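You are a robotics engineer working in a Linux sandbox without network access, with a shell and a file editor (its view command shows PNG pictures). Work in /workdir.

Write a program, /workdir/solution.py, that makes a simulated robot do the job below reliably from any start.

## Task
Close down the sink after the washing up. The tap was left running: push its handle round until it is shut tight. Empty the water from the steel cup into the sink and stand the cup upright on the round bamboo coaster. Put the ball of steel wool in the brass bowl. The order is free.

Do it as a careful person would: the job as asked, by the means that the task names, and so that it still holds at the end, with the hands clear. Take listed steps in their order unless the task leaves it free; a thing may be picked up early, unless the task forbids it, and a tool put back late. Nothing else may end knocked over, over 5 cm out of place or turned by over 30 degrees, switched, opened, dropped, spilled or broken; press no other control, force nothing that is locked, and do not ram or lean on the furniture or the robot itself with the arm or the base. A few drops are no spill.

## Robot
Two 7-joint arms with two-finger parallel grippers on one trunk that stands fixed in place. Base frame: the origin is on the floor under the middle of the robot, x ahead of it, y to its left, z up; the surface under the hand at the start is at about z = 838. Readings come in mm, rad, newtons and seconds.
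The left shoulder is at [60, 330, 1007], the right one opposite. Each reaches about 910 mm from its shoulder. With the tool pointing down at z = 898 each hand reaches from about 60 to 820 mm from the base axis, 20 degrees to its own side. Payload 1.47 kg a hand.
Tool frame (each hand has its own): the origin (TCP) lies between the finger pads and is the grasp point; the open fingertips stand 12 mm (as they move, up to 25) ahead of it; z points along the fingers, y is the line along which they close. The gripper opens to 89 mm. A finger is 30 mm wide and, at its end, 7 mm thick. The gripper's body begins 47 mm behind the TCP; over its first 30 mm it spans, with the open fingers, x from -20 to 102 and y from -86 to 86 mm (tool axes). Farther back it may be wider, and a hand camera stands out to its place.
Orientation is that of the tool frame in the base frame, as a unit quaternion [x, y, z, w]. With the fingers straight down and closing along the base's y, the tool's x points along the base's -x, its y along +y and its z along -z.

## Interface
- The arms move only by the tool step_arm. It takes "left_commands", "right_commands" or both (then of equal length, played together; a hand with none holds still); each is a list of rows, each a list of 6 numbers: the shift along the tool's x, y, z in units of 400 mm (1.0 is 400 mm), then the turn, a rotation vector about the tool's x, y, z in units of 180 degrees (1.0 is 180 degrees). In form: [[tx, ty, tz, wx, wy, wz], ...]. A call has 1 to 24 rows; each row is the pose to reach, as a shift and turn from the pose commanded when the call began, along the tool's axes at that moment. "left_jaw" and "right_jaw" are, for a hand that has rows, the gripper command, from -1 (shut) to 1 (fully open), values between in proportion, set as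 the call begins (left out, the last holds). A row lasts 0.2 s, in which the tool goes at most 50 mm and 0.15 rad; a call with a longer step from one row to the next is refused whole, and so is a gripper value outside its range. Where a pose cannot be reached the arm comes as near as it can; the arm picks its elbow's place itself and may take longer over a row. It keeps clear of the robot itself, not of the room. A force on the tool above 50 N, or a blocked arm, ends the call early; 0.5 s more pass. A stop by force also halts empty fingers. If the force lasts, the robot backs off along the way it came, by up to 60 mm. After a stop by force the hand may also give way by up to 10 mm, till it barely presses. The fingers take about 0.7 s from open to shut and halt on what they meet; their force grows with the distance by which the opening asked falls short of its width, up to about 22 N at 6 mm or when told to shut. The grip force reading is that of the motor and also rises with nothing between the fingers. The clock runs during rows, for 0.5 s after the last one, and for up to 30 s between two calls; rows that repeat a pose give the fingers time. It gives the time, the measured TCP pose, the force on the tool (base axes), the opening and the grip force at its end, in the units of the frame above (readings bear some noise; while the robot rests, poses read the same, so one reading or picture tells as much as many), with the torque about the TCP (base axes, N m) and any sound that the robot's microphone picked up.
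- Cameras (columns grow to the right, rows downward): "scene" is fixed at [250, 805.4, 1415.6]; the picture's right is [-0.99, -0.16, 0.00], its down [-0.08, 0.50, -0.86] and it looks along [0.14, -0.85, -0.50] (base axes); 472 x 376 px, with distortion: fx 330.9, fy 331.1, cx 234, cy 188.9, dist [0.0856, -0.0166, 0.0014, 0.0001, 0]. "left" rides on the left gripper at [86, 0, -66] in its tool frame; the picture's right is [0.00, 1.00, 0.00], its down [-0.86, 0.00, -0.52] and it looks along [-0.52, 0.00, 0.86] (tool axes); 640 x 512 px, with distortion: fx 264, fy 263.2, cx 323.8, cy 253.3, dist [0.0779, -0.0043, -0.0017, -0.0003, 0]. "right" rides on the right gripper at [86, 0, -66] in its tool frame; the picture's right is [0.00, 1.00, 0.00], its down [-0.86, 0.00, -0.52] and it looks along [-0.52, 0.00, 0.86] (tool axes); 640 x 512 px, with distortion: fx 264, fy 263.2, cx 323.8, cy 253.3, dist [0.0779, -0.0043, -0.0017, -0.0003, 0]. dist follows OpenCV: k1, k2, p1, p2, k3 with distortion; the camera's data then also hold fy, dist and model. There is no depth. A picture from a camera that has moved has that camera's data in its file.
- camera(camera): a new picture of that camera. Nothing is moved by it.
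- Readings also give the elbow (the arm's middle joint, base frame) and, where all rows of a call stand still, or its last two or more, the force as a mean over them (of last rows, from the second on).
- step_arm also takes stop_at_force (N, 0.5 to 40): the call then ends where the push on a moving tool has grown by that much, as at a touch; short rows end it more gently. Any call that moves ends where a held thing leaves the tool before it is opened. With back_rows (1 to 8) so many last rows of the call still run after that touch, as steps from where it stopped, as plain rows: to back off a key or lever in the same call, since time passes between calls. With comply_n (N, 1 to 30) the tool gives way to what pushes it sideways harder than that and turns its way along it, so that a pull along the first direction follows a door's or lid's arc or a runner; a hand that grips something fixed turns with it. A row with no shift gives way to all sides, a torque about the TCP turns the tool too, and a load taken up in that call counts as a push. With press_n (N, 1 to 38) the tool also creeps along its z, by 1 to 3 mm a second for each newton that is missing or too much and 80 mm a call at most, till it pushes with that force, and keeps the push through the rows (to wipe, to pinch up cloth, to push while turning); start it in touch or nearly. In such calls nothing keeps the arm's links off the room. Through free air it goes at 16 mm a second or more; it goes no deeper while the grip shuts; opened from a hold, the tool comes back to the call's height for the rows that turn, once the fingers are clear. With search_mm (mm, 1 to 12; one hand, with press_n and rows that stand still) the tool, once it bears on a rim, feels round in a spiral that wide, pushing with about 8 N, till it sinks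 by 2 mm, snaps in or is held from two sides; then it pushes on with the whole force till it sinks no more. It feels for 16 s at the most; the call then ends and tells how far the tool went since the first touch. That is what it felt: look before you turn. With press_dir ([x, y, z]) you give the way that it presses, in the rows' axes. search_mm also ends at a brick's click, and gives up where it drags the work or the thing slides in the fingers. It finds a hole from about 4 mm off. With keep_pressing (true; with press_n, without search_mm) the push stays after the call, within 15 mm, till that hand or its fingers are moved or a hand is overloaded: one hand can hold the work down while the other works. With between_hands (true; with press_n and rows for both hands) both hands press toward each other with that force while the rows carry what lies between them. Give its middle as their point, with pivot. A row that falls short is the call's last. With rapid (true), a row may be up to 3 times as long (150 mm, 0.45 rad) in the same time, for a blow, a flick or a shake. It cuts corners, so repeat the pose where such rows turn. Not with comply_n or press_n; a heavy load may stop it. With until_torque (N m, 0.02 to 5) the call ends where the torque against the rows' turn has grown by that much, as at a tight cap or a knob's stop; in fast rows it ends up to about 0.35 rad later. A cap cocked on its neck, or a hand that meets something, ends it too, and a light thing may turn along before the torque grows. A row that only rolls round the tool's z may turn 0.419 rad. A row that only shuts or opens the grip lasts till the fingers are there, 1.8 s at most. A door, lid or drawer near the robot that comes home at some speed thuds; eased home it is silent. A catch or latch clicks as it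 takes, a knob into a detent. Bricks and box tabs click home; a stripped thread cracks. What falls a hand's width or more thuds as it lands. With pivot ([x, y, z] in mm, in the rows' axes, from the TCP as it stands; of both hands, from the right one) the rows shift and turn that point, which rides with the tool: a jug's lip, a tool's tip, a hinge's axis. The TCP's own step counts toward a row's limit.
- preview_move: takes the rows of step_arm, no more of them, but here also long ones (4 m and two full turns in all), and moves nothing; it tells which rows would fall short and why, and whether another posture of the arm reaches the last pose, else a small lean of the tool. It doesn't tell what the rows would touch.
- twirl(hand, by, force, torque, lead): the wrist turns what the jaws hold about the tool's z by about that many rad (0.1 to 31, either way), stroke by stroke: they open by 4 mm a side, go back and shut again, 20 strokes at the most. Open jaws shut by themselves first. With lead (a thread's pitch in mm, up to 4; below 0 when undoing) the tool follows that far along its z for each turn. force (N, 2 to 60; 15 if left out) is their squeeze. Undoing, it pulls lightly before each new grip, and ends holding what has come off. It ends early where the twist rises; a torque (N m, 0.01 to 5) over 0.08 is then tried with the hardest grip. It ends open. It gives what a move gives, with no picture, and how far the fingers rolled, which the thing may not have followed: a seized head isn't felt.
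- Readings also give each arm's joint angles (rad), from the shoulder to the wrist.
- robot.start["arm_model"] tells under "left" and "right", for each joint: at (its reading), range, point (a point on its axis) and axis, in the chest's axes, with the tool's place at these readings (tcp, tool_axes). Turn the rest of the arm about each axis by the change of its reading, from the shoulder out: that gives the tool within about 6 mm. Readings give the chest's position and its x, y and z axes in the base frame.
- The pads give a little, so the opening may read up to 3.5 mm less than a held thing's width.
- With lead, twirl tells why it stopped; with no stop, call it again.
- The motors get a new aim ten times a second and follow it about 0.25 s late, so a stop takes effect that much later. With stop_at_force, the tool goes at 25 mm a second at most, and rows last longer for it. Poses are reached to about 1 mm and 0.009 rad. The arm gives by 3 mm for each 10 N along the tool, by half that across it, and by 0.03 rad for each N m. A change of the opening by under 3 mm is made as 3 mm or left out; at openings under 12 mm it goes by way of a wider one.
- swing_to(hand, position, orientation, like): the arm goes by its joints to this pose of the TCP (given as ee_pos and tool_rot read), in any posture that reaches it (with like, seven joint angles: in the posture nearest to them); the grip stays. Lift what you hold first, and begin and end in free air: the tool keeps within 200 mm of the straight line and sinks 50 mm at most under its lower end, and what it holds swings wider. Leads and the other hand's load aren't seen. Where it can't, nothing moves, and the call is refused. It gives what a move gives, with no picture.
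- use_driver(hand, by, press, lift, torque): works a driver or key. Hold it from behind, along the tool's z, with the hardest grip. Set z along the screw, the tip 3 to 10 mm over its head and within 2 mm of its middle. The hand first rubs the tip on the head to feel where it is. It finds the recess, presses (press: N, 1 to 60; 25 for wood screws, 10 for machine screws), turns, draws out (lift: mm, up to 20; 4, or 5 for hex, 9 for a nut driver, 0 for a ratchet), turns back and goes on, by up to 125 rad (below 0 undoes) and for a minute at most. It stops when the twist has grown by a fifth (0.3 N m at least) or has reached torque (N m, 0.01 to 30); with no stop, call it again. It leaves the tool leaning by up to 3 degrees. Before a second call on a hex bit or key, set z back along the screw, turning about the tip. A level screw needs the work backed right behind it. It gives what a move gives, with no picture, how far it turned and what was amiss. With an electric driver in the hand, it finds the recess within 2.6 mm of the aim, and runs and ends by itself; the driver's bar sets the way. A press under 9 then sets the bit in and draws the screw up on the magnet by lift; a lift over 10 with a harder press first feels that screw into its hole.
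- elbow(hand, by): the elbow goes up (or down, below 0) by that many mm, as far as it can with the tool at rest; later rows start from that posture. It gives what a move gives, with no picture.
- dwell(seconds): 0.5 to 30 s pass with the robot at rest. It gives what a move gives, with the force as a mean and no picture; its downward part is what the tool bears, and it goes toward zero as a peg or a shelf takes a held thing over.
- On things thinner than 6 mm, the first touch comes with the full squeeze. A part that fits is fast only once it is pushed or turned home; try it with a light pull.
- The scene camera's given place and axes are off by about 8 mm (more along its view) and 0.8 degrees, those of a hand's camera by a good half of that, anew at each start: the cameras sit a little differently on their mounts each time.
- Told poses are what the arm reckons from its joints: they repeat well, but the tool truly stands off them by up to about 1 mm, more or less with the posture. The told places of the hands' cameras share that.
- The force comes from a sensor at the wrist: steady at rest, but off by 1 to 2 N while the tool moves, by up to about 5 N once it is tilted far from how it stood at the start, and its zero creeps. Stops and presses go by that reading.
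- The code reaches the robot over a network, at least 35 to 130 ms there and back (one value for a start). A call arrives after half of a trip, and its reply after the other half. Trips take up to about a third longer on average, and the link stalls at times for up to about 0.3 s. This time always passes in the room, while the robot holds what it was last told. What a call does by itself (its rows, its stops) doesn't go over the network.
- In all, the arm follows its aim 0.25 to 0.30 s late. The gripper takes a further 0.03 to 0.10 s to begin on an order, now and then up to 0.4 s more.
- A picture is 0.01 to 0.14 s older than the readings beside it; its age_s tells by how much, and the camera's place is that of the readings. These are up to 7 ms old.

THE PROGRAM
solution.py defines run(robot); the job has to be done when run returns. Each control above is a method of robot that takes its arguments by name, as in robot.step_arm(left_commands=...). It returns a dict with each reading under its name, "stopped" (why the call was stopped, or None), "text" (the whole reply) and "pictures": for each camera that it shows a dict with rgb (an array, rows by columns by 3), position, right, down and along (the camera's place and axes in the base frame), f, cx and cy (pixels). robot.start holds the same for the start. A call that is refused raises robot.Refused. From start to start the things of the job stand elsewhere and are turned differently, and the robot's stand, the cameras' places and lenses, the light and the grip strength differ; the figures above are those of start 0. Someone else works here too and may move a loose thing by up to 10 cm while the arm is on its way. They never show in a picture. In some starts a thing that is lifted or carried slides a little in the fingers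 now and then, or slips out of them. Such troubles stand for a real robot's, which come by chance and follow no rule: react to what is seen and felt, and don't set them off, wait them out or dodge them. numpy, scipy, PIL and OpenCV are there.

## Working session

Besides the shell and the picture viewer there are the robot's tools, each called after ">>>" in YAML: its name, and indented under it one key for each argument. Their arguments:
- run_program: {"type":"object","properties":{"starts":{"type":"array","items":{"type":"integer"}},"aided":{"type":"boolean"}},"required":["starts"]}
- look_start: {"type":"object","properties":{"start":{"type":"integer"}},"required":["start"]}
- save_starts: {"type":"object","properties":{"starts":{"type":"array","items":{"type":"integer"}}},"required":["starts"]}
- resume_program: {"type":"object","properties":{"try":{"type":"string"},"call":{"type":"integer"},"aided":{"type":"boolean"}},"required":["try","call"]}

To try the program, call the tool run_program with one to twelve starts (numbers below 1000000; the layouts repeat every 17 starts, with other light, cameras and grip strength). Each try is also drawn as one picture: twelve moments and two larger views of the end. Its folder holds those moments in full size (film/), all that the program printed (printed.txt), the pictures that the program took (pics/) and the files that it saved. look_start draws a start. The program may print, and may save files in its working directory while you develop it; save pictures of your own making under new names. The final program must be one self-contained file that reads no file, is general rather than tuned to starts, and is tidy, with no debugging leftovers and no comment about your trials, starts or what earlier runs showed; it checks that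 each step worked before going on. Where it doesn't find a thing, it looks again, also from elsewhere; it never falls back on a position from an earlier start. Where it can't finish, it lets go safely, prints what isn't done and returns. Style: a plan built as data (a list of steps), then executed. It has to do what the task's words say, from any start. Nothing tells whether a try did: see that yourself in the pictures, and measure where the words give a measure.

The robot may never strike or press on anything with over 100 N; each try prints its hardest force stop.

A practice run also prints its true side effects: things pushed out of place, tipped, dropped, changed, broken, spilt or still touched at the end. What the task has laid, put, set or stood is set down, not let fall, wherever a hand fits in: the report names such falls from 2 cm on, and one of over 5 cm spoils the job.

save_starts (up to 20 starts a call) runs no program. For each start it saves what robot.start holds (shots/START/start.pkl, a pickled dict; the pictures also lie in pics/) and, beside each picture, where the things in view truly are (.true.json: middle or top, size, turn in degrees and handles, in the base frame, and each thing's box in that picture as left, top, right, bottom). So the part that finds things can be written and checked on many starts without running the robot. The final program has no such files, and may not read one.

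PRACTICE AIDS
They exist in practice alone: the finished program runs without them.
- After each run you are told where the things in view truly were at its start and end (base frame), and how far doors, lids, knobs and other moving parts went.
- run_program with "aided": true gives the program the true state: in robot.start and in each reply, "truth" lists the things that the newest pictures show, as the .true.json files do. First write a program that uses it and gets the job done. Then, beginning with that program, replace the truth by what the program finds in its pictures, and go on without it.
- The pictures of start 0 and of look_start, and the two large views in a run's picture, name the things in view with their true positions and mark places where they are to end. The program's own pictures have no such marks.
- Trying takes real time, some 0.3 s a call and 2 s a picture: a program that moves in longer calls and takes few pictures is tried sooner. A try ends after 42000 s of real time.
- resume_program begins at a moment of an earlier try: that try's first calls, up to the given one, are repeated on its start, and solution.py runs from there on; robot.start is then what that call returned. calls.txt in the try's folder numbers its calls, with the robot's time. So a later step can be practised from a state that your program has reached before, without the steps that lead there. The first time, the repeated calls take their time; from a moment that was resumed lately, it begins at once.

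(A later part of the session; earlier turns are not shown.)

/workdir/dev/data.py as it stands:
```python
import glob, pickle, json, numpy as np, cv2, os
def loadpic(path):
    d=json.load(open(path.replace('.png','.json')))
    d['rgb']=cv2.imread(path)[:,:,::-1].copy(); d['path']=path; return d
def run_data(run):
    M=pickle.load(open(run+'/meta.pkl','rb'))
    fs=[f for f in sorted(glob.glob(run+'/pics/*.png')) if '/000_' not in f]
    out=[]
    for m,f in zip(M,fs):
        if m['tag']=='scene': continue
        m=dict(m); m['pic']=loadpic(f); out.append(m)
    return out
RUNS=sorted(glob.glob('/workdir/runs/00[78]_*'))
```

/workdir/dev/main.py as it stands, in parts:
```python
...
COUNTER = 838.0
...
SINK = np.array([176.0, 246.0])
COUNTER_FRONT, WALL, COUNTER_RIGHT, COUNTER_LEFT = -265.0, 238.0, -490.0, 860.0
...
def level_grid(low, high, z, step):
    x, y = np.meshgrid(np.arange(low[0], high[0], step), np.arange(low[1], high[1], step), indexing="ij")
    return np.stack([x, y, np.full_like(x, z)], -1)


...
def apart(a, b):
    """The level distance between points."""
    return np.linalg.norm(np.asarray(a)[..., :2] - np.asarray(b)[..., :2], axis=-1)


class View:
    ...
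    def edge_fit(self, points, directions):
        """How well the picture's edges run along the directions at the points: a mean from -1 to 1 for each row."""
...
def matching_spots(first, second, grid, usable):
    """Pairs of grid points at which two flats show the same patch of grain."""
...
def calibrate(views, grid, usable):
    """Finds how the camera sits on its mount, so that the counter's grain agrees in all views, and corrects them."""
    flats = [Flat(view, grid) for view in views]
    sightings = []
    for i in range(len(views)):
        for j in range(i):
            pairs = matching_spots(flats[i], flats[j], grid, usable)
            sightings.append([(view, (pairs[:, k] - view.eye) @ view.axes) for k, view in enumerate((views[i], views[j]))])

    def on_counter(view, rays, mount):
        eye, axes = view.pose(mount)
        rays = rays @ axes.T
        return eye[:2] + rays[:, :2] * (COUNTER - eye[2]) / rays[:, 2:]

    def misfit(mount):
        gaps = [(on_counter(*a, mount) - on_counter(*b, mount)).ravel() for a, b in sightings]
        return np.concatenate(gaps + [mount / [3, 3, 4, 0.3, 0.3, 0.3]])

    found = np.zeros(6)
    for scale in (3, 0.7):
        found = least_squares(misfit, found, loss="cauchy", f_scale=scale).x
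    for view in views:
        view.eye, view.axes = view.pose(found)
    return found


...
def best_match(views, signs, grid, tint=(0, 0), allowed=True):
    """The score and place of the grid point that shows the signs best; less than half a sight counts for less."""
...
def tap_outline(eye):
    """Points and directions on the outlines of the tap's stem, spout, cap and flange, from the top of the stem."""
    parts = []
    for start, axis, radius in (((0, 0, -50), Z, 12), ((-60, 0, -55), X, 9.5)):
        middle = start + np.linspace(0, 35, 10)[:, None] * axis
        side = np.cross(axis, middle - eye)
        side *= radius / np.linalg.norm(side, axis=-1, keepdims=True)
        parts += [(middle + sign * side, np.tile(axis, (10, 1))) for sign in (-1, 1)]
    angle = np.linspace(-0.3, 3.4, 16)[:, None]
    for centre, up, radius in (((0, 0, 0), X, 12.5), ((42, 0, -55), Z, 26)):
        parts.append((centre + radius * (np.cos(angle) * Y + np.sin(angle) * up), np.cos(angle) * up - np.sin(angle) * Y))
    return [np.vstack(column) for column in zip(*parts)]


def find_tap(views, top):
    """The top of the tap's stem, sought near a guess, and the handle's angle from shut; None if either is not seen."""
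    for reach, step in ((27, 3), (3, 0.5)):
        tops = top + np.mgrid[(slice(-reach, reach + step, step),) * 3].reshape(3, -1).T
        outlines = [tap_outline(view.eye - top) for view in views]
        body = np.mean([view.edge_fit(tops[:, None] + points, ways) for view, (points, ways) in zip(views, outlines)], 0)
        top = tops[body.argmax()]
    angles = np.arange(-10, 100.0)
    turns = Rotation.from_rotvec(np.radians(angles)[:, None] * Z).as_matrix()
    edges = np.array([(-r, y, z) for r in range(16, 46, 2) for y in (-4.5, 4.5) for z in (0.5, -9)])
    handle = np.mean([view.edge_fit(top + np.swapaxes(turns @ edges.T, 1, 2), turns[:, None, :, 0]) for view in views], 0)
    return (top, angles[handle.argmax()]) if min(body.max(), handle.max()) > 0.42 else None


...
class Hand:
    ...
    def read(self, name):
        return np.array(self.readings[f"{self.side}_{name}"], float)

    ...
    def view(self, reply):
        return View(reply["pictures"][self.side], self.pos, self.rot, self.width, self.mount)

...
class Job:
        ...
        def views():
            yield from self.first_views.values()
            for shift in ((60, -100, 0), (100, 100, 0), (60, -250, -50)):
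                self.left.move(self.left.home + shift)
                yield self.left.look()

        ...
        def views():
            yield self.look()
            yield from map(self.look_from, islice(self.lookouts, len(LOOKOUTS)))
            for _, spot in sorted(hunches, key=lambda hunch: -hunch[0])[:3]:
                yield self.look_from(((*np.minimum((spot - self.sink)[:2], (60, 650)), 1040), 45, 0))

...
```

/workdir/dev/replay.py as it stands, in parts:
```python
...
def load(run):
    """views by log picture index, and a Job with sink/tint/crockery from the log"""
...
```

```bash
cd /workdir && sed -n 330,660p dev/main.py
```

```text
        return np.array(self.readings[f"{self.side}_{name}"], float)

    @property
    def pos(self):
        return self.read("ee_pos")

    @property
    def rot(self):
        return Rotation.from_quat(self.read("tool_rot")).as_matrix()

    @property
    def angles(self):
        """Yaw, lean and tilt; the yaw counts on through full turns, as the last joint does."""
        angles = Rotation.from_matrix(self.rot @ FINGERS_DOWN).as_euler("ZYX", degrees=True) * [1, -1, -1]
        return self.aim + (angles - self.aim + 180) % 360 - 180

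    @property
    def width(self):
        return float(self.read("grip_width"))

    def bearing(self, point):
        return np.degrees(np.arctan2(point[1] - self.shoulder[1], point[0] - self.shoulder[0]))

    def reaches(self, tcp, angles):
        along = attitude(angles)[:, 2]
        arm = tcp - 247 * along - self.shoulder
        return np.hypot(arm @ along, np.linalg.norm(np.cross(arm, along)) - 76) < 625

    def within_reach(self, tcp, angles):
        """The place tcp, drawn toward the shoulder as far as is needed to reach it."""
        tcp = np.array(tcp, float)
        while not self.reaches(tcp, angles) and apart(tcp, self.shoulder) > 300:
            tcp[:2] += (self.shoulder - tcp)[:2] / apart(tcp, self.shoulder)
        return tcp

    def send(self, rows, opening=None, **options):
        if opening is not None:
            options[f"{self.side}_jaw"] = 2 * opening / OPEN - 1
        options[f"{self.side}_commands"] = np.array(rows, float).tolist()
        self.readings = self.robot.step_arm(**options)
        return self.readings["stopped"]

    def follow(self, path, step=45, turn=0.13, opening=None, touch=None):
        """Goes along path(0..1) -> (tcp, angles). With touch, stops at that force and tells whether it did."""
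        shares = np.linspace(0, 1, 41)
        poses = [(tcp, attitude(angles)) for tcp, angles in map(path, shares)]
        lengths = [max(np.linalg.norm(q - p) / step, Rotation.from_matrix(a.T @ b).magnitude() / turn, 1e-6)
                   for (p, a), (q, b) in zip(poses, poses[1:])]
        rows_up_to = np.cumsum([0] + lengths)
        calls = int(np.ceil(rows_up_to[-1] / 20))
        count = int(np.ceil(rows_up_to[-1] / calls)) + 2
        pace = np.minimum(3, np.minimum(np.arange(1, count + 1), np.arange(count, 0, -1)))
        guard = {} if touch is None else {"stop_at_force": touch}
        for call in range(calls):
            reached = (call + np.cumsum(pace) / pace.sum()) * rows_up_to[-1] / calls
            way = [path(share) for share in np.interp(reached, rows_up_to, shares)]
            origin, axes = self.pos, self.rot
            rows = [[*(tcp - origin) @ axes / 400, *Rotation.from_matrix(axes.T @ attitude(angles)).as_rotvec() / np.pi]
                    for tcp, angles in way]
            stopped = self.send(rows, opening, **guard)
            self.goal, self.aim = way[-1]
            if stopped or np.linalg.norm(self.goal - self.pos) > 15:
                self.goal, self.aim = self.pos, self.angles
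                if stopped and touch:
                    return True
                raise Trouble(f"the {self.side} hand did not get to its goal ({stopped or 'out of reach'})")
        return False

    def move(self, tcp, angles=None, roughly=False, **options):
        """Goes in a straight line; if roughly, the line bends toward the shoulder where it is out of reach."""
        start, end = np.array([self.pos, self.angles]), np.array([tcp, self.aim if angles is None else angles])

        def line(share):
            place, turned = start + share * (end - start)
            return self.within_reach(place, turned) if roughly else place, turned

        return self.follow(line, **options)

    def to_height(self, z, **options):
        return self.move([*self.goal[:2], z], **options)

    def touch_down(self, expected, lowest, force):
        """Sinks until what is held rests on something; a touch well above the expected height is felt for again."""
        while self.to_height(lowest, step=3, touch=force):
            if self.pos[2] < expected + 6 or force > 4:
                return True
            force += 1.5
        return False

    def grip(self, opening):
        self.send(np.zeros((4, 6)), opening)

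    def weigh(self):
        self.readings = self.robot.dwell(seconds=0.8)
        return -self.read("contact_force")[2]

    def view(self, reply):
        return View(reply["pictures"][self.side], self.pos, self.rot, self.width, self.mount)

    def look(self):
        return self.view(self.robot.camera(camera=self.side))


# ---------------------------------------------------------------- the job

# Places for the left hand to look over the counter: TCP from the sink's middle, yaw from the arm's bearing, lean.
LOOKOUTS = [((-110, 520, 1120), 55, -18), ((-110, 330, 1110), 150, -15), ((-140, 440, 1110), 32, -8),
            ((-130, 620, 1110), 100, -10), ((-60, 450, 1130), 200, -25), ((-160, 300, 1130), 45, -8)]

# Places for the right hand to look at the tap: TCP from the top of the stem, yaw, lean.
TAP_LOOKOUTS = [((-85, -15, 65), 190, -50), ((-130, -100, 5), 215, -55), ((-130, 40, 35), 170, -55),
                ((-150, -40, 70), 195, -45), ((-110, -60, 45), 205, -55)]

# How the left hand comes at a thing: the tool's `point` goes to its middle at its level plus `rise`. Before that
# the hand looks from the height `hover`, drawn `back` so that what it holds does not hide the thing.
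Stance = namedtuple("Stance", "thing point rise hover back opening leans")
LEANS = (0, -10, 10, -20, 20, -30, 30)
AT_CUP = Stance(CUP, np.array([0, 40.5, -19.0]), -2, 1030, 0, 36, (0,))
AT_COASTER = Stance(COASTER, AT_CUP.point, CUP_HEIGHT, 1000, 70, 30, (0,))
AT_WOOL = Stance(WOOL, np.array([0, 0, 14.0]), 0, 1000, 0, OPEN, LEANS)
AT_BOWL = Stance(BOWL, AT_WOOL.point, -10, 1000, 40, 60, LEANS)

# Something to keep clear of: a rectangle, widened by a radius, between two heights.
Block = namedtuple("Block", "low high radius bottom top")


class Job:
    """What is known of the kitchen, and the actions and checks that the plan is made of."""

    def __init__(self, robot):
        self.left, self.right = Hand(robot, "left"), Hand(robot, "right")
        self.first_views = {hand: hand.view(robot.start) for hand in (self.left, self.right)}
        self.sink = self.tint = self.tap = self.handle = None
        self.crockery, self.places, self.lookouts = [], {}, cycle(LOOKOUTS)
        self.bumps = {thing: [] for thing in THINGS}
        self.held = self.load = self.taken_at = self.rim = None
        self.tap_force, self.tap_is_tight, self.cup_is_empty = 20, False, False

    # Finding things

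    def counter(self, z, step, right_end=COUNTER_RIGHT):
        """A level grid over the counter, and which of its points lie over free worktop."""
        grid = level_grid(self.sink[:2] + [COUNTER_FRONT - 60, right_end - 60],
                          self.sink[:2] + [WALL + 60, COUNTER_LEFT + 60], z, step)
        x, y, _ = np.moveaxis(grid - self.sink, -1, 0)
        free = (COUNTER_FRONT + 10 < x) & (x < WALL - 30) & (right_end < y) & (y < COUNTER_LEFT)
        free &= (abs(x) > SINK[0] - 10) | (abs(y) > SINK[1] - 10)
        for block in self.crockery:
            free &= ~((block.low < grid[..., :2]) & (grid[..., :2] < block.high)).all(-1)
        return grid, free

    def find_sink(self):
        def views():
            yield from self.first_views.values()
            for shift in ((60, -100, 0), (100, 100, 0), (60, -250, -50)):
                self.left.move(self.left.home + shift)
                yield self.left.look()

        grid = level_grid((0, -900), (1100, 700), COUNTER + 2, 5)
        for view in views():
            score, place = best_match([view], sink_signs, grid)
            if score > 0.62:
                self.sink = place * [1, 1, 0]
                return
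        raise Trouble("the sink was not found")

    def find_crockery(self, views):
        """Takes note of the blue soap box and washing-up tub, which stand against the wall."""
        grid = level_grid(self.sink[:2] + [COUNTER_FRONT, SINK[1]], self.sink[:2] + [WALL, COUNTER_LEFT], COUNTER + 78, 4)
        flats = [Flat(view, grid, self.tint) for view in views]
        seen = sum(flat.free.astype(int) for flat in flats)
        blue = sum((flat.free & (flat.warm < -0.5)).astype(int) for flat in flats) > 0.6 * seen
        self.crockery = []
        for j, i, across, deep, area in cv2.connectedComponentsWithStats(np.uint8(blue))[2][1:]:
            if area > 80:
                goes_on = np.mean(seen[i:i + deep, j + across - 1:j + across + 3] == 0) > 0.4
                far_corner = (self.sink[0] + WALL, grid[i, -1 if goes_on else j + across - 1, 1])
                self.crockery.append(Block(grid[i, j, :2], np.array(far_corner), 0, 0, COUNTER + 114))

    def look(self):
        """A picture from the left hand, less what it holds."""
        view = self.left.look()
        if self.held:
            view.hide(self.left.pos + self.load @ self.left.rot.T)
        return view

    def look_from(self, lookout):
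        offset, yaw, lean = lookout
        tcp = self.sink + offset
        self.travel(tcp, [self.left.bearing(tcp) + yaw, 0 if self.held else lean, 0])
        return self.look()

    def match(self, thing, views, near=None, reach=150):
        """The score and place of what looks most like the thing, on all the counter or within reach of a place."""
        surfaces = [self.counter(level, 1.5, SINK[1] - 100) for level in thing.levels]
        if thing.signs is cup_signs and COASTER in self.places:
            # A cup that stands on the coaster's edge leans away from it, so that its rim lies on a cone.
            grid, free = self.counter(COUNTER + 109, 1.5, SINK[1] - 100)
            aside = apart(grid, self.places[COASTER])
            surfaces.append((grid - 0.16 * (aside[..., None] - 72) * Z, free & (abs(aside - 75) < 25)))
        if near is not None:
            surfaces = [(grid, free & (apart(grid, near) < reach)) for grid, free in surfaces]
        return max((best_match(views, thing.signs, grid, self.tint, free) for grid, free in surfaces),
                   key=lambda match: match[0])

    def find(self, thing, views):
        """Where the views show the thing, not far from where it was last seen; or None."""
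        score, place = self.match(thing, views, self.places.get(thing))
        return place if score > thing.sure else None

    def take_stock(self, views):
        """Notes the places of the things that the views show, and tells which these are."""
        found = {thing: self.find(thing, views) for thing in THINGS if thing is not self.held}
        found = {thing: place for thing, place in found.items() if place is not None}
        self.places.update(found)
        return found

    def search(self, thing):
        """Looks for the thing from here, from one lookout after another, and at last closely at what resembled it."""
        hunches = []

        def views():
            yield self.look()
            yield from map(self.look_from, islice(self.lookouts, len(LOOKOUTS)))
            for _, spot in sorted(hunches, key=lambda hunch: -hunch[0])[:3]:
                yield self.look_from(((*np.minimum((spot - self.sink)[:2], (60, 650)), 1040), 45, 0))

        for view in views():
            score, place = self.match(thing, [view])
            if score > thing.sure:
                return place
            hunches.append((score, place))
        raise Trouble(f"the {thing.name} was not found")

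    def survey(self):
        views = [self.look_from(lookout) for lookout in LOOKOUTS[:3]]
        grid, free = self.counter(COUNTER, 1.5)
        self.left.mount = calibrate(views + [self.first_views[self.left]], grid, free)
        flats = [Flat(view, grid) for view in views]
        free &= (grid[..., 0] < self.sink[0]) & (grid[..., 1] > self.sink[1])
        self.tint = np.median(np.hstack([np.array([flat.warm, flat.green])[:, flat.free & free] for flat in flats]), 1)
        grid = level_grid(self.sink[:2] - SINK - 80, self.sink[:2] + SINK + 80, COUNTER + 2, 2)
        self.sink = best_match(views, sink_signs, grid, allowed=apart(grid, self.sink) < 30)[1] * [1, 1, 0]
        self.find_crockery(views)
        self.take_stock(views)

    def is_surveyed(self):
        return self.tint is not None

    # Getting about with the left hand

    def clearance(self, points, tcp, angles, but=None):
        """The least distance of the tool's points from the wall, the window, the tap and what is on the counter."""
        x, y, _ = self.sink
        blocks = self.crockery + [
            Block((x + WALL, -2000), (2000, 2000), 0, 0, 2000),
            Block((x + WALL - 45, -2000), (2000, 2000), 0, COUNTER + 245, 2000),
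            Block((x + TAP[0] - 105, y - 15), (2000, y + 15), 0, TAP[2] - 90, TAP[2])]
        blocks += [Block(place[:2], place[:2], thing.radius, 0, thing.top)
                   for thing, place in self.places.items() if thing is not but]
        points = tcp + points @ attitude(angles).T
        least = np.inf
        for low, high, radius, bottom, top in blocks:
            beyond = np.maximum(low - points[:, :2], points[:, :2] - high)
            aside = np.linalg.norm(np.maximum(beyond, 0), axis=1) + np.minimum(beyond.max(1), 0) - radius
            above = np.maximum(bottom - points[:, 2], points[:, 2] - top)
            least = min(least, np.where((aside > 0) & (above > 0), np.hypot(aside, above), np.maximum(aside, above)).min())
        return least

    def travel(self, tcp, angles):
        """Goes to tcp, or above it: as high as the hand and its load need to pass over what is in between."""
        hand = self.left
        points = np.vstack([gripper_points(hand.width)] + ([self.load] if self.held else []))
        ways = []
        for z in np.arange(tcp[2], max(tcp[2], 1070) + 1, 10):
            goal = hand.within_reach([*tcp[:2], z], angles)
            for start in (hand.pos, hand.within_reach([*hand.pos[:2], max(hand.pos[2], min(z, 1070))], hand.angles)):
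                poses = np.linspace([*start, *hand.angles], [*goal, *angles], 20)
                ways.append((min(30, *(self.clearance(points, pose[:3], pose[3:]) for pose in poses)), start, goal))
        _, start, goal = max(ways, key=lambda way: way[0])
        pace = {"step": 28, "turn": 0.1} if self.held else {}
        if start[2] > hand.pos[2]:
            hand.move(start, **pace)
        hand.move(goal, angles, roughly=True, **pace)

    def tcp_for(self, stance, angles):
        return self.places[stance.thing] + stance.rise * Z - attitude(angles) @ stance.point

    def hover_for(self, stance, angles):
        return np.append((self.tcp_for(stance, angles) - stance.back * attitude(angles)[:, 0])[:2], stance.hover)

    def angles_for(self, stance):
        """The yaw and lean within reach that leave the most room for the least turning, unlike those that failed."""
        hand, points = self.left, gripper_points(stance.opening)
        choices = []
        for lean in stance.leans:
            for yaw in hand.bearing(self.places[stance.thing]) + np.arange(25, 336, 10):
                angles = np.array([yaw, lean, 0])
                tcp, hover = self.tcp_for(stance, angles), self.hover_for(stance, angles)
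                if all(hand.reaches(pose, angles) for pose in (tcp, tcp + 140 * Z, hover + 20 * Z)):
                    room = min(25, *(self.clearance(points, pose, angles, stance.thing) for pose in (tcp, hover)))
                    bumps = sum(abs(angles - bad).max() < 40 for bad in self.bumps[stance.thing])
                    choices.append((room - 30 * bumps - 0.3 * abs(lean) - 0.03 * abs(yaw - hand.angles[0]), angles))
        if not choices:
            raise Trouble(f"the {stance.thing.name} is out of reach")
        return max(choices, key=lambda choice: choice[0])[1]

    def line_up(self, stance):
        """Hovers by the thing until it is seen where it was thought to be; gives the pose in which to meet it."""
        thing = stance.thing
        for _ in range(6):
            if thing not in self.places:
                self.places[thing] = self.search(thing)
            expected, angles = self.places[thing], self.angles_for(stance)
            self.travel(self.hover_for(stance, angles), angles)
            if thing not in self.take_stock([self.look()]):
                del self.places[thing]
            elif apart(self.places[thing], expected) < 20 and abs(self.angles_for(stance) - angles).max() < 35:
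                return self.tcp_for(stance, angles), angles
        raise Trouble(f"the {thing.name} was not where it had been seen")

    def descend(self, thing, tcp, angles, step, force, opening=None):
        """Goes down to a pose by the thing, and gives up if anything is in the way."""
        if self.left.move(tcp, angles, step=step, touch=force, opening=opening) and self.left.pos[2] > tcp[2] + 4:
            self.bumps[thing].append(angles)
            raise Trouble(f"the hand met something on its way down to the {thing.name}")

    def close_in(self, stance, gap, tolerance):
        """Comes to a gap above the pose for the thing, and makes sure with a last look that it is still there."""
        hand, thing = self.left, stance.thing
        for _ in range(4):
```

```bash
cd /workdir && sed -n 660,1000p dev/main.py; cat dev/hook.py dev/build.sh dev/replay.py; ls
```

```text
        for _ in range(4):
            tcp, angles = self.line_up(stance)
            self.travel([*tcp[:2], hand.pos[2]], angles)
            self.descend(thing, tcp + gap * Z, angles, 10, 6, None if self.held else stance.opening)
            score, place = self.match(thing, [self.look()], self.places[thing])
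            if score > 0.7 * thing.sure and apart(place, self.places[thing]) < tolerance:
                return tcp, angles
            hand.to_height(stance.hover)
        raise Trouble(f"the {thing.name} did not stay in its place")

    def reach_for(self, stance, gap, tolerance):
        if self.held:
            raise Trouble(f"the hand still holds the {self.held.name}")
        self.taken_at = self.close_in(stance, gap, tolerance)
        self.descend(stance.thing, *self.taken_at, 5, 4)

    def lift(self, stance, load):
        """Grips firmly and rises; load gives the corners of the thing in the tool's frame."""
        self.left.grip(0)
        self.held, self.load = stance.thing, load
        del self.places[stance.thing]
        self.check_grip()
        self.left.to_height(stance.hover - 20, step=15)
        self.check_grip()

    def is_holding(self):
        low, high = (1.5, 15) if self.held is CUP else (15, 72)
        return self.held is not None and low < self.left.width < high

    def check_grip(self):
        if not self.is_holding():
            raise Trouble(f"the {self.held.name} is not in the grip")

    def release(self, openings):
        """Opens in stages, rising to the height given with each, and ends with the hand clear above."""
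        for z, opening in openings:
            if z > self.left.pos[2] + 1:
                self.left.to_height(z, step=10)
            self.left.grip(opening)
        self.held = None
        self.left.to_height(self.left.pos[2] + 60, step=20)
        self.left.to_height(1030, opening=OPEN)

    # The tap

    def look_at_tap(self, lookout):
        offset, yaw, lean = lookout
        self.right.move(self.tap + offset, [yaw, lean, 0], opening=OPEN)
        return self.right.look()

    def read_tap(self, views):
        """Notes the tap's place and its handle's angle, with further views if these do not show them."""
        while not (found := find_tap(views, self.tap)):
            if len(views) == len(TAP_LOOKOUTS):
                raise Trouble("the tap's handle was not found")
            views = views + [self.look_at_tap(TAP_LOOKOUTS[len(views)])]
        self.tap, self.handle = found

    def go_to_tap(self):
        if self.handle is not None:
            return
        hand, self.tap = self.right, self.sink + TAP
        over_sink = []
        for offset, angles in (((-130, -50, 1130), (110 if hand.angles[0] < 180 else 250, -10, 0)),
                               ((-120, -100, 1120), (180, -31, 0))):
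            hand.move(self.sink + offset, angles)
            over_sink.append(hand.look())
        views = [self.look_at_tap(lookout) for lookout in TAP_LOOKOUTS[2::-1]]
        hand.mount = calibrate(views + over_sink + [self.first_views[hand]], *self.counter(COUNTER, 1.5))
        self.read_tap(views)

    def pushing_pose(self, angle, back=0):
        """The shut fingers against the handle at this angle; beyond the handle's arc they go on in a straight line."""
        turned = np.clip(angle, 0, max(self.handle, 0))
        angles = np.array([208 + 0.25 * turned, -55, 0])
        tip = self.tap + Rotation.from_euler("z", turned, degrees=True).apply([-27, -13 + 0.7 * (turned - angle), -4])
        return tip - (24 + back) * attitude(angles)[:, 2], angles

    def push_handle(self):
        """One unbroken stroke up to the stop, since a tap that is nearly shut sprays."""
        hand, first, last = self.right, self.handle + 30, -35
        hand.move(*self.pushing_pose(first, 70), opening=0)
        if not hand.move(*self.pushing_pose(first), step=6, touch=6):
            self.tap_is_tight = hand.follow(lambda u: self.pushing_pose(first + u * (last - first)),
                                            step=7, touch=self.tap_force)
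            self.tap_force = min(self.tap_force + 10, 38)
            hand.move(hand.pos - 10 * Y, hand.angles, step=10)
        hand.move(hand.pos - 80 * hand.rot[:, 2], hand.angles)
        self.read_tap([self.look_at_tap(lookout) for lookout in TAP_LOOKOUTS[:2]])

    def tap_is_shut(self):
        return self.tap_is_tight and self.handle is not None and self.handle < 5

    def park_right(self):
        if self.right.angles[1] < -40:
            self.right.move(self.right.pos - 30 * self.right.rot[:, 2], self.right.angles)
        self.right.move([330, self.sink[1] - 290, 1180], [180, 0, 0], opening=OPEN)

    # The cup

    def take_cup(self):
        self.reach_for(AT_CUP, 52, 6)
        self.rim = AT_CUP.point
        self.lift(AT_CUP, cup_body(self.rim, Z))

    def see_cup_in_hand(self):
        """Measures where the cup hangs, as it may have slid in the fingers."""
        self.check_grip()
        hand, view = self.left, self.left.look()
        usual, matches = hand.pos + hand.rot @ AT_CUP.point, []
        for slid in np.arange(-6, 38, 1.5):
            grid = level_grid(usual - 62, usual + 62, usual[2] - slid, 1.2)
            pinched = (abs((grid - usual) @ hand.rot[:, :2]) < (10, 2)).all(-1)
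            matches.append(best_match([view], cup_signs, grid, self.tint, pinched))
        score, rim = max(matches, key=lambda match: match[0])
        if score > 0.3:
            self.rim = (rim - hand.pos) @ hand.rot
            self.load = cup_body(self.rim, Z)

    def pouring_pose(self, tilt):
        """The cup tilted with its lip over the basin, as low as its foot and the wrist allow."""
        angles, lip = np.array([30, 0, tilt]), self.rim + CUP.radius * Y
        cos, sin = np.cos(np.radians(tilt)), np.sin(np.radians(tilt))
        foot_clear = COUNTER + 72 + CUP_HEIGHT * cos - 42 * min(1, tilt / 45)
        wrist_clear = COUNTER + 127 - (247 + lip[2]) * cos - 8 * sin
        spot = np.append(self.sink[:2] + POURING_SPOT, max(foot_clear, wrist_clear))
        return self.left.within_reach(spot - attitude(angles) @ lip, angles), angles

    def empty_cup(self):
        """Pours until the cup has become lighter, or else twice."""
        if self.cup_is_empty:
            return
        hand = self.left
        self.see_cup_in_hand()
        self.travel(*self.pouring_pose(0))
        self.see_cup_in_hand()
        hand.move(*self.pouring_pose(0), step=20)
        full = hand.weigh()
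        for _ in range(2):
            try:
                hand.follow(lambda u: self.pouring_pose(50 * u), step=20, turn=0.06)
                hand.follow(lambda u: self.pouring_pose(50 + 55 * u), step=15, turn=0.045)
                hand.robot.dwell(seconds=2)
            finally:
                tilt = max(hand.angles[2], 0)
                hand.move(*self.pouring_pose(tilt), step=15)
                hand.follow(lambda u: self.pouring_pose(tilt * (1 - u)), step=35)
            self.check_grip()
            if hand.weigh() < full - 0.25:
                break
        self.cup_is_empty = True

    def set_cup_on_coaster(self):
        hand = self.left
        self.see_cup_in_hand()
        _, angles = self.line_up(AT_COASTER._replace(point=self.rim))
        self.see_cup_in_hand()
        tcp = self.tcp_for(AT_COASTER._replace(point=self.rim), angles)
        self.travel([*tcp[:2], hand.pos[2]], angles)
        self.descend(COASTER, tcp + 30 * Z, angles, 10, 6)
        if not hand.touch_down(tcp[2], tcp[2] - 15, 2) or hand.pos[2] > tcp[2] + 22:
            raise Trouble("the cup did not come to rest on the coaster")
        self.release([(0, 30)])

    def cup_is_on_coaster(self, views=None):
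        """The emptied cup stands upright where the coaster was, and no coaster shows anywhere else."""
        if not self.cup_is_empty or COASTER not in self.places:
            return False
        views = views or [self.look()]
        cup = self.find(CUP, views)
        self.places[CUP] = self.search(CUP) if cup is None else cup
        for view in views:
            view.hide(cup_body(self.places[CUP], -Z))
        coaster = self.find(COASTER, views)
        if coaster is not None:
            self.places[COASTER] = coaster
        return apart(self.places[CUP], self.places[COASTER]) < 10

    # The steel wool

    def take_wool(self):
        """Raises it a little in a light grip first, since the fingers reach ahead as they shut and would ram it down."""
        self.reach_for(AT_WOOL, 50, 12)
        self.left.grip(56)
        self.left.to_height(self.left.pos[2] + 10, step=5)
        self.lift(AT_WOOL, np.vstack([circle(z * Z, radius) for z, radius in ((0, 30), (20, 38), (45, 30))]))

    def set_wool_in_bowl(self):
        """Lowers it to the bottom, then opens no wider than the bowl has room for."""
        hand = self.left
        tcp, _ = self.close_in(AT_BOWL, 52, 8)
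        self.check_grip()
        hand.touch_down(tcp[2] + 6, tcp[2] - 10, 1.5)
        if hand.pos[2] > tcp[2] + 30:
            raise Trouble("the steel wool did not go down into the bowl")
        self.release([(tcp[2] + 10, 58), (tcp[2] + 24, 75)])

    def shows_wool_in_bowl(self, views):
        bowl = self.find(BOWL, views)
        if bowl is None:
            return False
        score, wool = self.match(WOOL._replace(levels=(COUNTER + 34,)), views, bowl, 50)
        return score > 0.35 and apart(wool, bowl) < 24

    def wool_is_in_bowl(self, views=None):
        """In doubt the hand looks again from right above the bowl."""
        if self.shows_wool_in_bowl(views or [self.look()]):
            return True
        self.line_up(AT_BOWL)
        return self.shows_wool_in_bowl([self.look()])

    # Ending

    def let_go(self):
        """Sets down what the left hand still holds where it was taken from, and draws the hand clear."""
        hand = self.left
        if self.is_holding():
            tcp, angles = self.taken_at
            if hand.pos[2] < 1000:
                hand.to_height(1000, step=15)
            self.travel([*tcp[:2], 1000], angles)
            hand.touch_down(tcp[2], tcp[2] - 12, 2)
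            self.release([(0, 30 if self.held is CUP else OPEN)])
        else:
            self.held = None
            hand.grip(min(OPEN, hand.width + 25))
            hand.to_height(max(hand.pos[2], 1030), step=20)
            hand.grip(OPEN)

    def review(self):
        """Fresh views of the whole counter, which leave the left hand high above it."""
        return [self.look_from(lookout) for lookout in LOOKOUTS[:3]]


# A step's actions run in order, after trouble its `recovery` follows, and its check says whether it has worked.
# `tidy` runs whatever came of it. Nothing goes on without a `vital` step; a `reviewed` one is checked again at the end.
Step = namedtuple("Step", "name actions check recovery tidy vital reviewed", defaults=((), (), False, False))

PLAN = [
    Step("look over the sink and the counter", [Job.find_sink, Job.survey], Job.is_surveyed, vital=True),
    Step("shut the tap", [Job.go_to_tap, Job.push_handle], Job.tap_is_shut, tidy=[Job.park_right]),
    Step("empty the cup and stand it on the coaster", [Job.take_cup, Job.empty_cup, Job.set_cup_on_coaster],
         Job.cup_is_on_coaster, recovery=[Job.let_go], reviewed=True),
    Step("put the steel wool in the bowl", [Job.take_wool, Job.set_wool_in_bowl],
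         Job.wool_is_in_bowl, recovery=[Job.let_go], reviewed=True),
]
TRIES = 4


def run(robot):
    job = Job(robot)

    def attempt(action, *arguments):
        """What the action gives, or False after trouble."""
        try:
            result = action(job, *arguments)
            return True if result is None else result
        except (Trouble, robot.Refused) as trouble:
            print(f"Trouble: {trouble}.")
            return False

    def try_once(step):
        if not all(map(attempt, step.actions)):
            for action in step.recovery:
                attempt(action)
        return attempt(step.check)

    def carry_out(step):
        worked = any(try_once(step) for _ in range(TRIES))
        for action in step.tidy:
            attempt(action)
        return worked

    done = {}
    for step in PLAN:
        done[step.name] = carry_out(step)
        if step.vital and not done[step.name]:
            break
    else:
        for last in (False, False, True):
            views = attempt(Job.review) or None
            undone = [step for step in PLAN if step.reviewed and done[step.name] and not attempt(step.check, views)]
            for step in undone:
                done[step.name] = not last and carry_out(step)
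            if not undone:
                break
    left_over = [step.name for step in PLAN if not done.get(step.name)]
    print("Not done: " + "; ".join(left_over) + "." if left_over else "All done.")


# ---- development logging
import pickle as _pk, time as _tm
np.set_printoptions(precision=1, suppress=True, linewidth=200)
_META=[]; _LOG=open('log.txt','w',buffering=1)
def _log(*a): print(*a,file=_LOG)
def _wrap(cls,name,after):
    f=getattr(cls,name)
    def g(self,*a,**k):
        r=f(self,*a,**k); after(self,r,*a,**k); return r
    setattr(cls,name,g)
def _sent(h,r,rows,opening=None,**k):
    _log(f"{h.readings['t']:.1f}",h.side[0],len(rows),h.pos,h.angles,'w',h.width,'F',h.read('contact_force'),'' if opening is None else f'jaw {opening}',k.get('stop_at_force',''),(r or '')[:40],
         [l for l in h.readings['text'].split('\n') if not l.startswith(('t:','left_','right_','chest','left joints','right joints')) and 'as much as was asked' not in l] or '')
_wrap(Hand,'send',_sent)
def _viewed(h,r,reply):
    _META.append(dict(side=h.side,pos=h.pos,rot=h.rot,width=h.width,mount=h.mount,t=h.readings['t'],tag='')); _pk.dump(_META,open('meta.pkl','wb')); _log('   picture',len(_META)-1)
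    if reply.get('truth'): _log('     truth',{t['name'].split()[-1]:(t['centre'],t.get('tilt')) for t in reply['truth'] if t['name'].split()[-1] in('cup','coaster','bowl','scourer')})
_wrap(Hand,'view',_viewed)
_wrap(Hand,'weigh',lambda h,r:_log('   weigh',round(r,2)))
_wrap(Job,'see_cup_in_hand',lambda j,r:_log('   rim',j.rim,_last[0]))
_wrap(Job,'read_tap',lambda j,r,v:_log('   tap',j.tap,j.handle,'mount',j.right.mount))
_wrap(Job,'find_crockery',lambda j,r,v:_log('   sink',j.sink,'tint',j.tint*10,'mount',j.left.mount,[(b.low-j.sink[:2],b.high-j.sink[:2]) for b in j.crockery]))
_wrap(Job,'angles_for',lambda j,r,s:_log('   angles',s.thing.name,r,'room',round(j.clearance(gripper_points(s.opening),j.tcp_for(s,r),r,s.thing))))
_last=[0]; _all=[]; _bm=best_match
def best_match(*a,**k):
    r=_bm(*a,**k); _all.append(r); _last[0]=round(float(max(x[0] for x in _all[-31:] if abs(x[1][2]-r[1][2])<50)),2); return r
def _matched(j,r,thing,views,near=None,reach=None):
    _all.clear()
    if r[0]>0.6*thing.sure or reach is not None: _log('     match',thing.name,len(views),f'{r[0]:.2f}',r[1],'' if r[0]>thing.sure else 'NO')
_wrap(Job,'match',_matched)
cd /workdir; cat dev/main.py dev/hook.py > solution.py; python3 -c "import ast;ast.parse(open('solution.py').read())"
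import glob, pickle, re, sys, numpy as np
sys.path.insert(0,'/workdir/dev')
import main as m
from data import loadpic
def load(run):
    """views by log picture index, and a Job with sink/tint/crockery from the log"""
    M=pickle.load(open(run+'/meta.pkl','rb'))
    fs=[run+'/pics/000_left.png',run+'/pics/000_right.png']+[f for f in sorted(glob.glob(run+'/pics/*.png')) if '/000_' not in f]
    mount={s:[x['mount'] for x in M if x['side']==s][-1] for s in('left','right')}
    V=[m.View(loadpic(f),x['pos'],x['rot'],x['width'],mount[x['side']]) for x,f in zip(M,fs)]
    line=[l for l in open(run+'/log.txt') if l.startswith('   sink')][0]
    nums=[float(x) for x in re.findall(r'-?\d+\.\d*',line)]
    j=m.Job.__new__(m.Job); j.sink=np.array(nums[:3]); j.tint=np.array(nums[3:5])/10
    b=np.array(nums[11:]).reshape(-1,2,2)+j.sink[:2]
    j.crockery=[m.Block(x[0],x[1],0,0,952) for x in b]; j.places={}; j.held=None
    return j,V,M,fs
common.py
dev
pics
runs
shots
solution.py
start0
```

```bash
cd /workdir && ls runs | tail -60; ls dev; cat dev/t22.py; cat dev/data.py | head -50
```

```text
002_start0
003_start0
004_start0
005_start7
006_start7
007_start12
007_start7
007_start9
008_start18
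008_start19
008_start20
008_start21
008_start22
008_start23
008_start25
008_start27
009_start28
009_start30
010_start31
010_start32
010_start33
010_start34
010_start41
010_start45
011_start45
012_start41
012_start45
013_start35
013_start36
013_start37
013_start38
013_start39
013_start40
013_start42
013_start45
014_start39
015_start39
016_start39
017_start35
017_start37
017_start40
017_start42
018_start35
018_start37
018_start40
018_start42
base0.py
build.sh
common.py
data.py
e1.py
e2.py
e3.py
e4.py
e5.py
e6.py
e7.py
head4.py
hook.py
inject.py
main.py
mont.py
mounts.pkl
replay.py
see.py
solution_010.py
t1.py
t10.py
t11.py
t12.py
t13.py
t14.py
t15.py
t16.py
t17.py
t18.py
t19.py
t2.py
t20.py
t21.py
t22.py
t3.py
t4.py
t5.py
t6.py
t7.py
t8.py
t9.py
vis0.py
from replay import *
import json
grid = m.level_grid((0, -900), (1100, 700), m.COUNTER + 2, 5)
for run in sorted(glob.glob('/workdir/runs/01[03]_*'))+sorted(glob.glob('/workdir/runs/009_*')):
    j,V,M,fs=load(run); o=[]
    for k in (0,1):
        x=M[k]; v=m.View(loadpic(fs[k]),x['pos'],x['rot'],x['width'],np.zeros(6))
        s,p=m.best_match([v],m.sink_signs,grid); o.append('%.2f %s'%(s,(p-j.sink)[:2]))
    print(run[-7:],j.sink[:2],o,M[0]['pos'])
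import glob, pickle, json, numpy as np, cv2, os
def loadpic(path):
    d=json.load(open(path.replace('.png','.json')))
    d['rgb']=cv2.imread(path)[:,:,::-1].copy(); d['path']=path; return d
def run_data(run):
    M=pickle.load(open(run+'/meta.pkl','rb'))
    fs=[f for f in sorted(glob.glob(run+'/pics/*.png')) if '/000_' not in f]
    out=[]
    for m,f in zip(M,fs):
        if m['tag']=='scene': continue
        m=dict(m); m['pic']=loadpic(f); out.append(m)
    return out
RUNS=sorted(glob.glob('/workdir/runs/00[78]_*'))
```

```bash
cd /workdir && ls runs/010_start32 runs/010_start32/pics | head -60; grep -h -E "^   (sink|tap)" runs/010_start32/log.txt; for r in runs/009* runs/010* runs/013*; do echo $r $(grep -h -m1 "^   sink" $r/log.txt | cut -c1-30) $(grep -h -m1 "^   tap" $r/log.txt | cut -c1-40); done
```

```text
runs/010_start32:
calls.txt
film
film.png
log.txt
meta.pkl
pics
printed.txt
solution.py

runs/010_start32/pics:
000_left.json
000_left.png
000_right.json
000_right.png
000_scene.json
000_scene.png
002_left.json
002_left.png
005_left.json
005_left.png
007_left.json
007_left.png
010_right.json
010_right.png
012_right.json
012_right.png
015_right.json
015_right.png
017_right.json
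017_right.png
019_right.json
019_right.png
029_right.json
029_right.png
032_right.json
032_right.png
037_left.json
037_left.png
040_left.json
040_left.png
045_left.json
045_left.png
048_left.json
048_left.png
061_left.json
061_left.png
066_left.json
066_left.png
067_left.json
067_left.png
076_left.json
076_left.png
079_left.json
079_left.png
082_left.json
082_left.png
089_left.json
089_left.png
093_left.json
   sink [ 561. -226.    0.] tint [1.4 0.2] mount [ 3.9 -0.1 -9.2  0.1  0.   0.3] [(array([-21., 546.]), array([238., 858.])), (array([115., 314.]), array([238., 450.]))]
   tap [ 747.5 -204.5 1040.5] 60.0 mount [ 0.8 -2.2 -5.9  0.3  0.3 -0.1]
   tap [ 747.5 -205.5 1040.5] -1.0 mount [ 0.8 -2.2 -5.9  0.3  0.3 -0.1]
runs/009_start28 sink [ 561. -205. 0.] ti tap [ 749.5 -203. 1040.5] 59.0 mount
runs/009_start30 sink [ 512. -255. 0.] ti tap [ 698.5 -254.5 1040.5] 59.0 mount
runs/010_start31 sink [ 562. -155. 0.] ti tap [ 749.5 -155. 1042. ] 58.0 mount
runs/010_start32 sink [ 561. -226. 0.] ti tap [ 747.5 -204.5 1040.5] 60.0 mount
runs/010_start33 sink [ 559. -205. 0.] ti tap [ 749. -205.5 1040. ] 58.0 mount
runs/010_start34 sink [ 509. -206. 0.] ti tap [ 699.5 -203. 1040.5] 59.0 mount
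runs/010_start41 sink [ 662. -304. 0.] ti tap [ 848.5 -306. 1040. ] 58.0 mount
runs/010_start45 sink [ 562. -205. 0.] ti tap [ 746.5 -205. 1041.5] 59.0 mount
runs/013_start35 sink [ 511. -205. 0.] ti tap [ 697. -206. 1040.5] 59.0 mount
runs/013_start36 sink [ 511. -256. 0.] ti tap [ 698. -255. 1040.5] 58.0 mount
runs/013_start37 sink [ 611. -255. 0.] ti tap [ 799.5 -254. 1039.5] 59.0 mount
runs/013_start38 sink [ 561. -205. 0.] ti tap [ 745.5 -205.5 1041.5] 60.0 mount
runs/013_start39 sink [ 560. -208. 0.] ti tap [ 748.5 -207. 1041.5] 58.0 mount
runs/013_start40 sink [ 560. -204. 0.] ti tap [ 750. -204.5 1041.5] 59.0 mount
runs/013_start42 sink [ 559. -204. 0.] ti tap [ 748. -203. 1042.] 58.0 mount [-
runs/013_start45 sink [ 560. -205. 0.] ti tap [ 747.5 -204.5 1040. ] 59.0 mount
```

```bash
cd /workdir/dev && cat > t23.py <<'EOF'
from replay import *
import cv2
rows=[]
for run in sorted(glob.glob('/workdir/runs/01[038]_*'))+sorted(glob.glob('/workdir/runs/009_*')):
    j,V,M,fs=load(run)
    tap=[float(x) for x in re.findall(r'-?\d+\.\d*',[l for l in open(run+'/log.txt') if l.startswith('   tap')][0])][:3]
    true=np.array([tap[0]-188,tap[1],0])
    grid=m.level_grid(true[:2]-m.SINK-80,true[:2]+m.SINK+80,m.COUNTER+2,2)
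    o=[]
    for vs in (V[2:5],V[2:5]+V[:1],V[2:5]+V[:2],V[:1]):
        s,p=m.best_match(vs,m.sink_signs,grid,allowed=m.apart(grid,true)<40); o.append('%.2f %s'%(s,np.round((p-true)[:2])))
    print(run[-11:],o)
    if run.endswith('010_start32'):
        cv2.imwrite('/workdir/pics/s32.png',np.vstack([np.hstack([cv2.imread(fs[0]),cv2.imread(fs[2])]),np.hstack([cv2.imread(fs[3]),cv2.imread(fs[4])])]))
EOF
python3 t23.py
```

```text
010_start31 ['0.81 [2. 0.]', '0.82 [0. 0.]', '0.81 [0. 0.]', '0.84 [ 0. -2.]']
010_start32 ['0.58 [ 0. -2.]', '0.64 [ 0. -2.]', '0.68 [ 0. -2.]', '0.72 [ 0. -4.]']
010_start33 ['0.66 [-2.  0.]', '0.70 [-2. -2.]', '0.71 [-2. -2.]', '0.78 [-4. -2.]']
010_start34 ['0.77 [-2. -2.]', '0.75 [-4. -2.]', '0.75 [-4. -2.]', '0.75 [-4. -4.]']
010_start41 ['0.70 [2. 2.]', '0.69 [0. 0.]', '0.72 [-2.  0.]', '0.70 [-2.  0.]']
010_start45 ['0.77 [2. 0.]', '0.74 [ 2. -2.]', '0.73 [0. 0.]', '0.71 [ 0. -4.]']
013_start35 ['0.70 [2. 0.]', '0.75 [0. 0.]', '0.75 [0. 0.]', '0.81 [ 0. -2.]']
013_start36 ['0.72 [ 0. -2.]', '0.74 [ 0. -2.]', '0.73 [-2.  0.]', '0.76 [-2. -2.]']
013_start37 ['0.64 [0. 0.]', '0.67 [-2. -2.]', '0.69 [-2. -2.]', '0.74 [-4. -4.]']
013_start38 ['0.70 [2. 0.]', '0.73 [2. 0.]', '0.74 [2. 0.]', '0.77 [2. 0.]']
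013_start39 ['0.70 [0. 0.]', '0.72 [-2. -2.]', '0.72 [-2.  0.]', '0.75 [-4. -2.]']
013_start40 ['0.79 [-2.  0.]', '0.78 [-2.  0.]', '0.77 [-2.  0.]', '0.78 [-4. -2.]']
013_start42 ['0.64 [ 0. -2.]', '0.67 [-2. -2.]', '0.69 [-2. -2.]', '0.72 [-2. -4.]']
013_start45 ['0.77 [2. 0.]', '0.73 [ 0. -2.]', '0.73 [ 0. -2.]', '0.70 [-2. -4.]']
018_start35 ['0.70 [2. 0.]', '0.75 [0. 0.]', '0.75 [0. 0.]', '0.81 [ 0. -2.]']
018_start37 ['0.64 [ 0. -2.]', '0.67 [-2. -2.]', '0.69 [-2. -2.]', '0.73 [-4. -4.]']
018_start40 ['0.78 [-2.  0.]', '0.77 [-4.  0.]', '0.77 [-4.  0.]', '0.77 [-4.  0.]']
018_start42 ['0.63 [-2.  0.]', '0.67 [-2. -2.]', '0.69 [-4. -2.]', '0.72 [-4. -2.]']
009_start28 ['0.75 [-2. -2.]', '0.75 [-2. -2.]', '0.74 [-4. -2.]', '0.75 [-4. -2.]']
009_start30 ['0.60 [ 0. -2.]', '0.65 [ 0. -2.]', '0.70 [ 0. -2.]', '0.73 [-2. -2.]']
```

View /workdir/pics/s32.png

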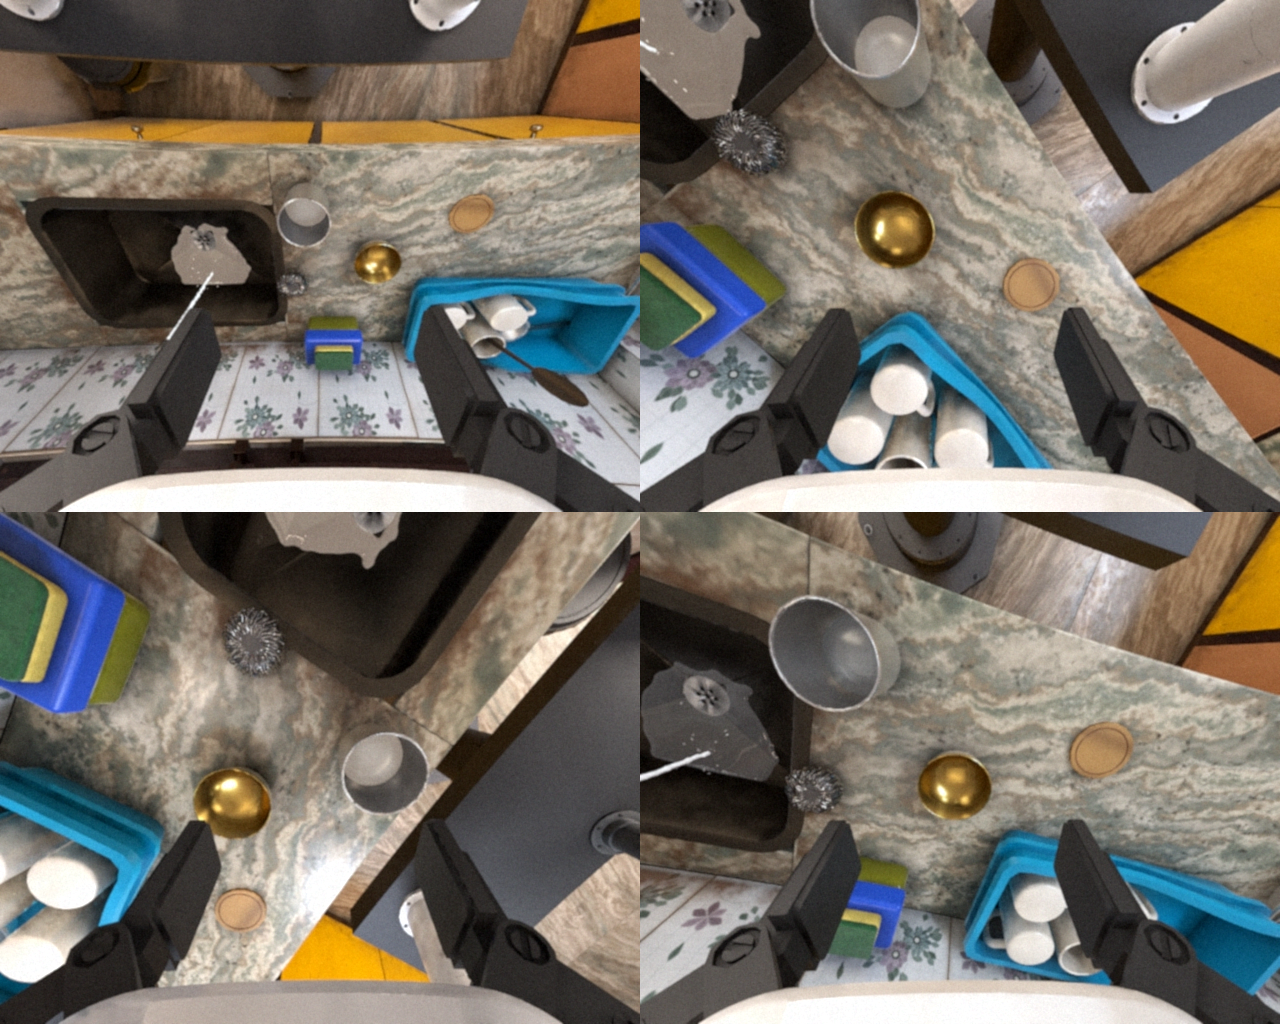

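```bash
cd /workdir && python3 - <<'EOF'
p='dev/main.py'; s=open(p).read()
def rep(a,b):
    global s
    assert s.count(a)==1,(s.count(a),a)
    s=s.replace(a,b)
rep('''        self.left.mount = calibrate(views + [self.first_views[self.left]], grid, free)
''','''        all_views = views + [self.first_views[self.left]]
        self.left.mount = calibrate(all_views, grid, free)
''')
rep('''best_match(views, sink_signs, grid, allowed=''','''best_match(all_views, sink_signs, grid, allowed=''')
rep('''            pairs = matching_spots(flats[i], flats[j], grid, usable)
            sightings.append([(view, (pairs[:, k] - view.eye) @ view.axes) for k, view in enumerate((views[i], views[j]))])
''','''            pairs = matching_spots(flats[i], flats[j], grid, usable)
            both = zip((views[i], views[j]), (pairs[:, 0], pairs[:, 1]))
            sightings.append([(view, (spots - view.eye) @ view.axes) for view, spots in both])
''')
rep('''    angle = np.linspace(-0.3, 3.4, 16)[:, None]
    for centre, up, radius in (((0, 0, 0), X, 12.5), ((42, 0, -55), Z, 26)):
        parts.append((centre + radius * (np.cos(angle) * Y + np.sin(angle) * up), np.cos(angle) * up - np.sin(angle) * Y))
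''','''    angle = np.linspace(-0.3, 3.4, 16)[:, None]
    cos, sin = np.cos(angle), np.sin(angle)
    for centre, up, radius in (((0, 0, 0), X, 12.5), ((42, 0, -55), Z, 26)):
        parts.append((centre + radius * (cos * Y + sin * up), cos * up - sin * Y))
''')
rep('''        outlines = [tap_outline(view.eye - top) for view in views]
        body = np.mean([view.edge_fit(tops[:, None] + points, ways) for view, (points, ways) in zip(views, outlines)], 0)
''','''        outlines = [(view, *tap_outline(view.eye - top)) for view in views]
        body = np.mean([view.edge_fit(tops[:, None] + points, ways) for view, points, ways in outlines], 0)
''')
rep('''    handle = np.mean([view.edge_fit(top + np.swapaxes(turns @ edges.T, 1, 2), turns[:, None, :, 0]) for view in views], 0)
''','''    edges = top + np.swapaxes(turns @ edges.T, 1, 2)
    handle = np.mean([view.edge_fit(edges, turns[:, None, :, 0]) for view in views], 0)
''')
rep('''        grid = level_grid(self.sink[:2] + [COUNTER_FRONT, SINK[1]], self.sink[:2] + [WALL, COUNTER_LEFT], COUNTER + 78, 4)
''','''        low, high = self.sink[:2] + [(COUNTER_FRONT, SINK[1]), (WALL, COUNTER_LEFT)]
        grid = level_grid(low, high, COUNTER + 78, 4)
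''')
rep('''            least = min(least, np.where((aside > 0) & (above > 0), np.hypot(aside, above), np.maximum(aside, above)).min())
''','''            gaps = np.where((aside > 0) & (above > 0), np.hypot(aside, above), np.maximum(aside, above))
            least = min(least, gaps.min())
''')
rep('''"""Raises it a little in a light grip first, since the fingers reach ahead as they shut and would ram it down."""''',
    '''"""Raises it a little in a light grip first, since the fingers reach ahead as they shut."""''')
open(p,'w').write(s)
EOF
awk 'length>120{print FILENAME": "FNR}' dev/main.py
python3 - <<'EOF'
import ast,re
s=open('/workdir/dev/main.py').read()
t=ast.parse(s)
names=[n.name for n in ast.walk(t) if isinstance(n,(ast.FunctionDef,ast.ClassDef))]
names+=[x.id for n in t.body if isinstance(n,ast.Assign) for y in n.targets for x in ast.walk(y) if isinstance(x,ast.Name)]
for n in set(names):
    if len(re.findall(r'\b'+n+r'\b',s))<2: print('unused',n)
for a in set(re.findall(r'self\.(\w+)',s)):
    if len(re.findall(r'\b'+a+r'\b',s))<2: print('attr',a)
EOF
sh dev/build.sh
```

```text
(no output)
```

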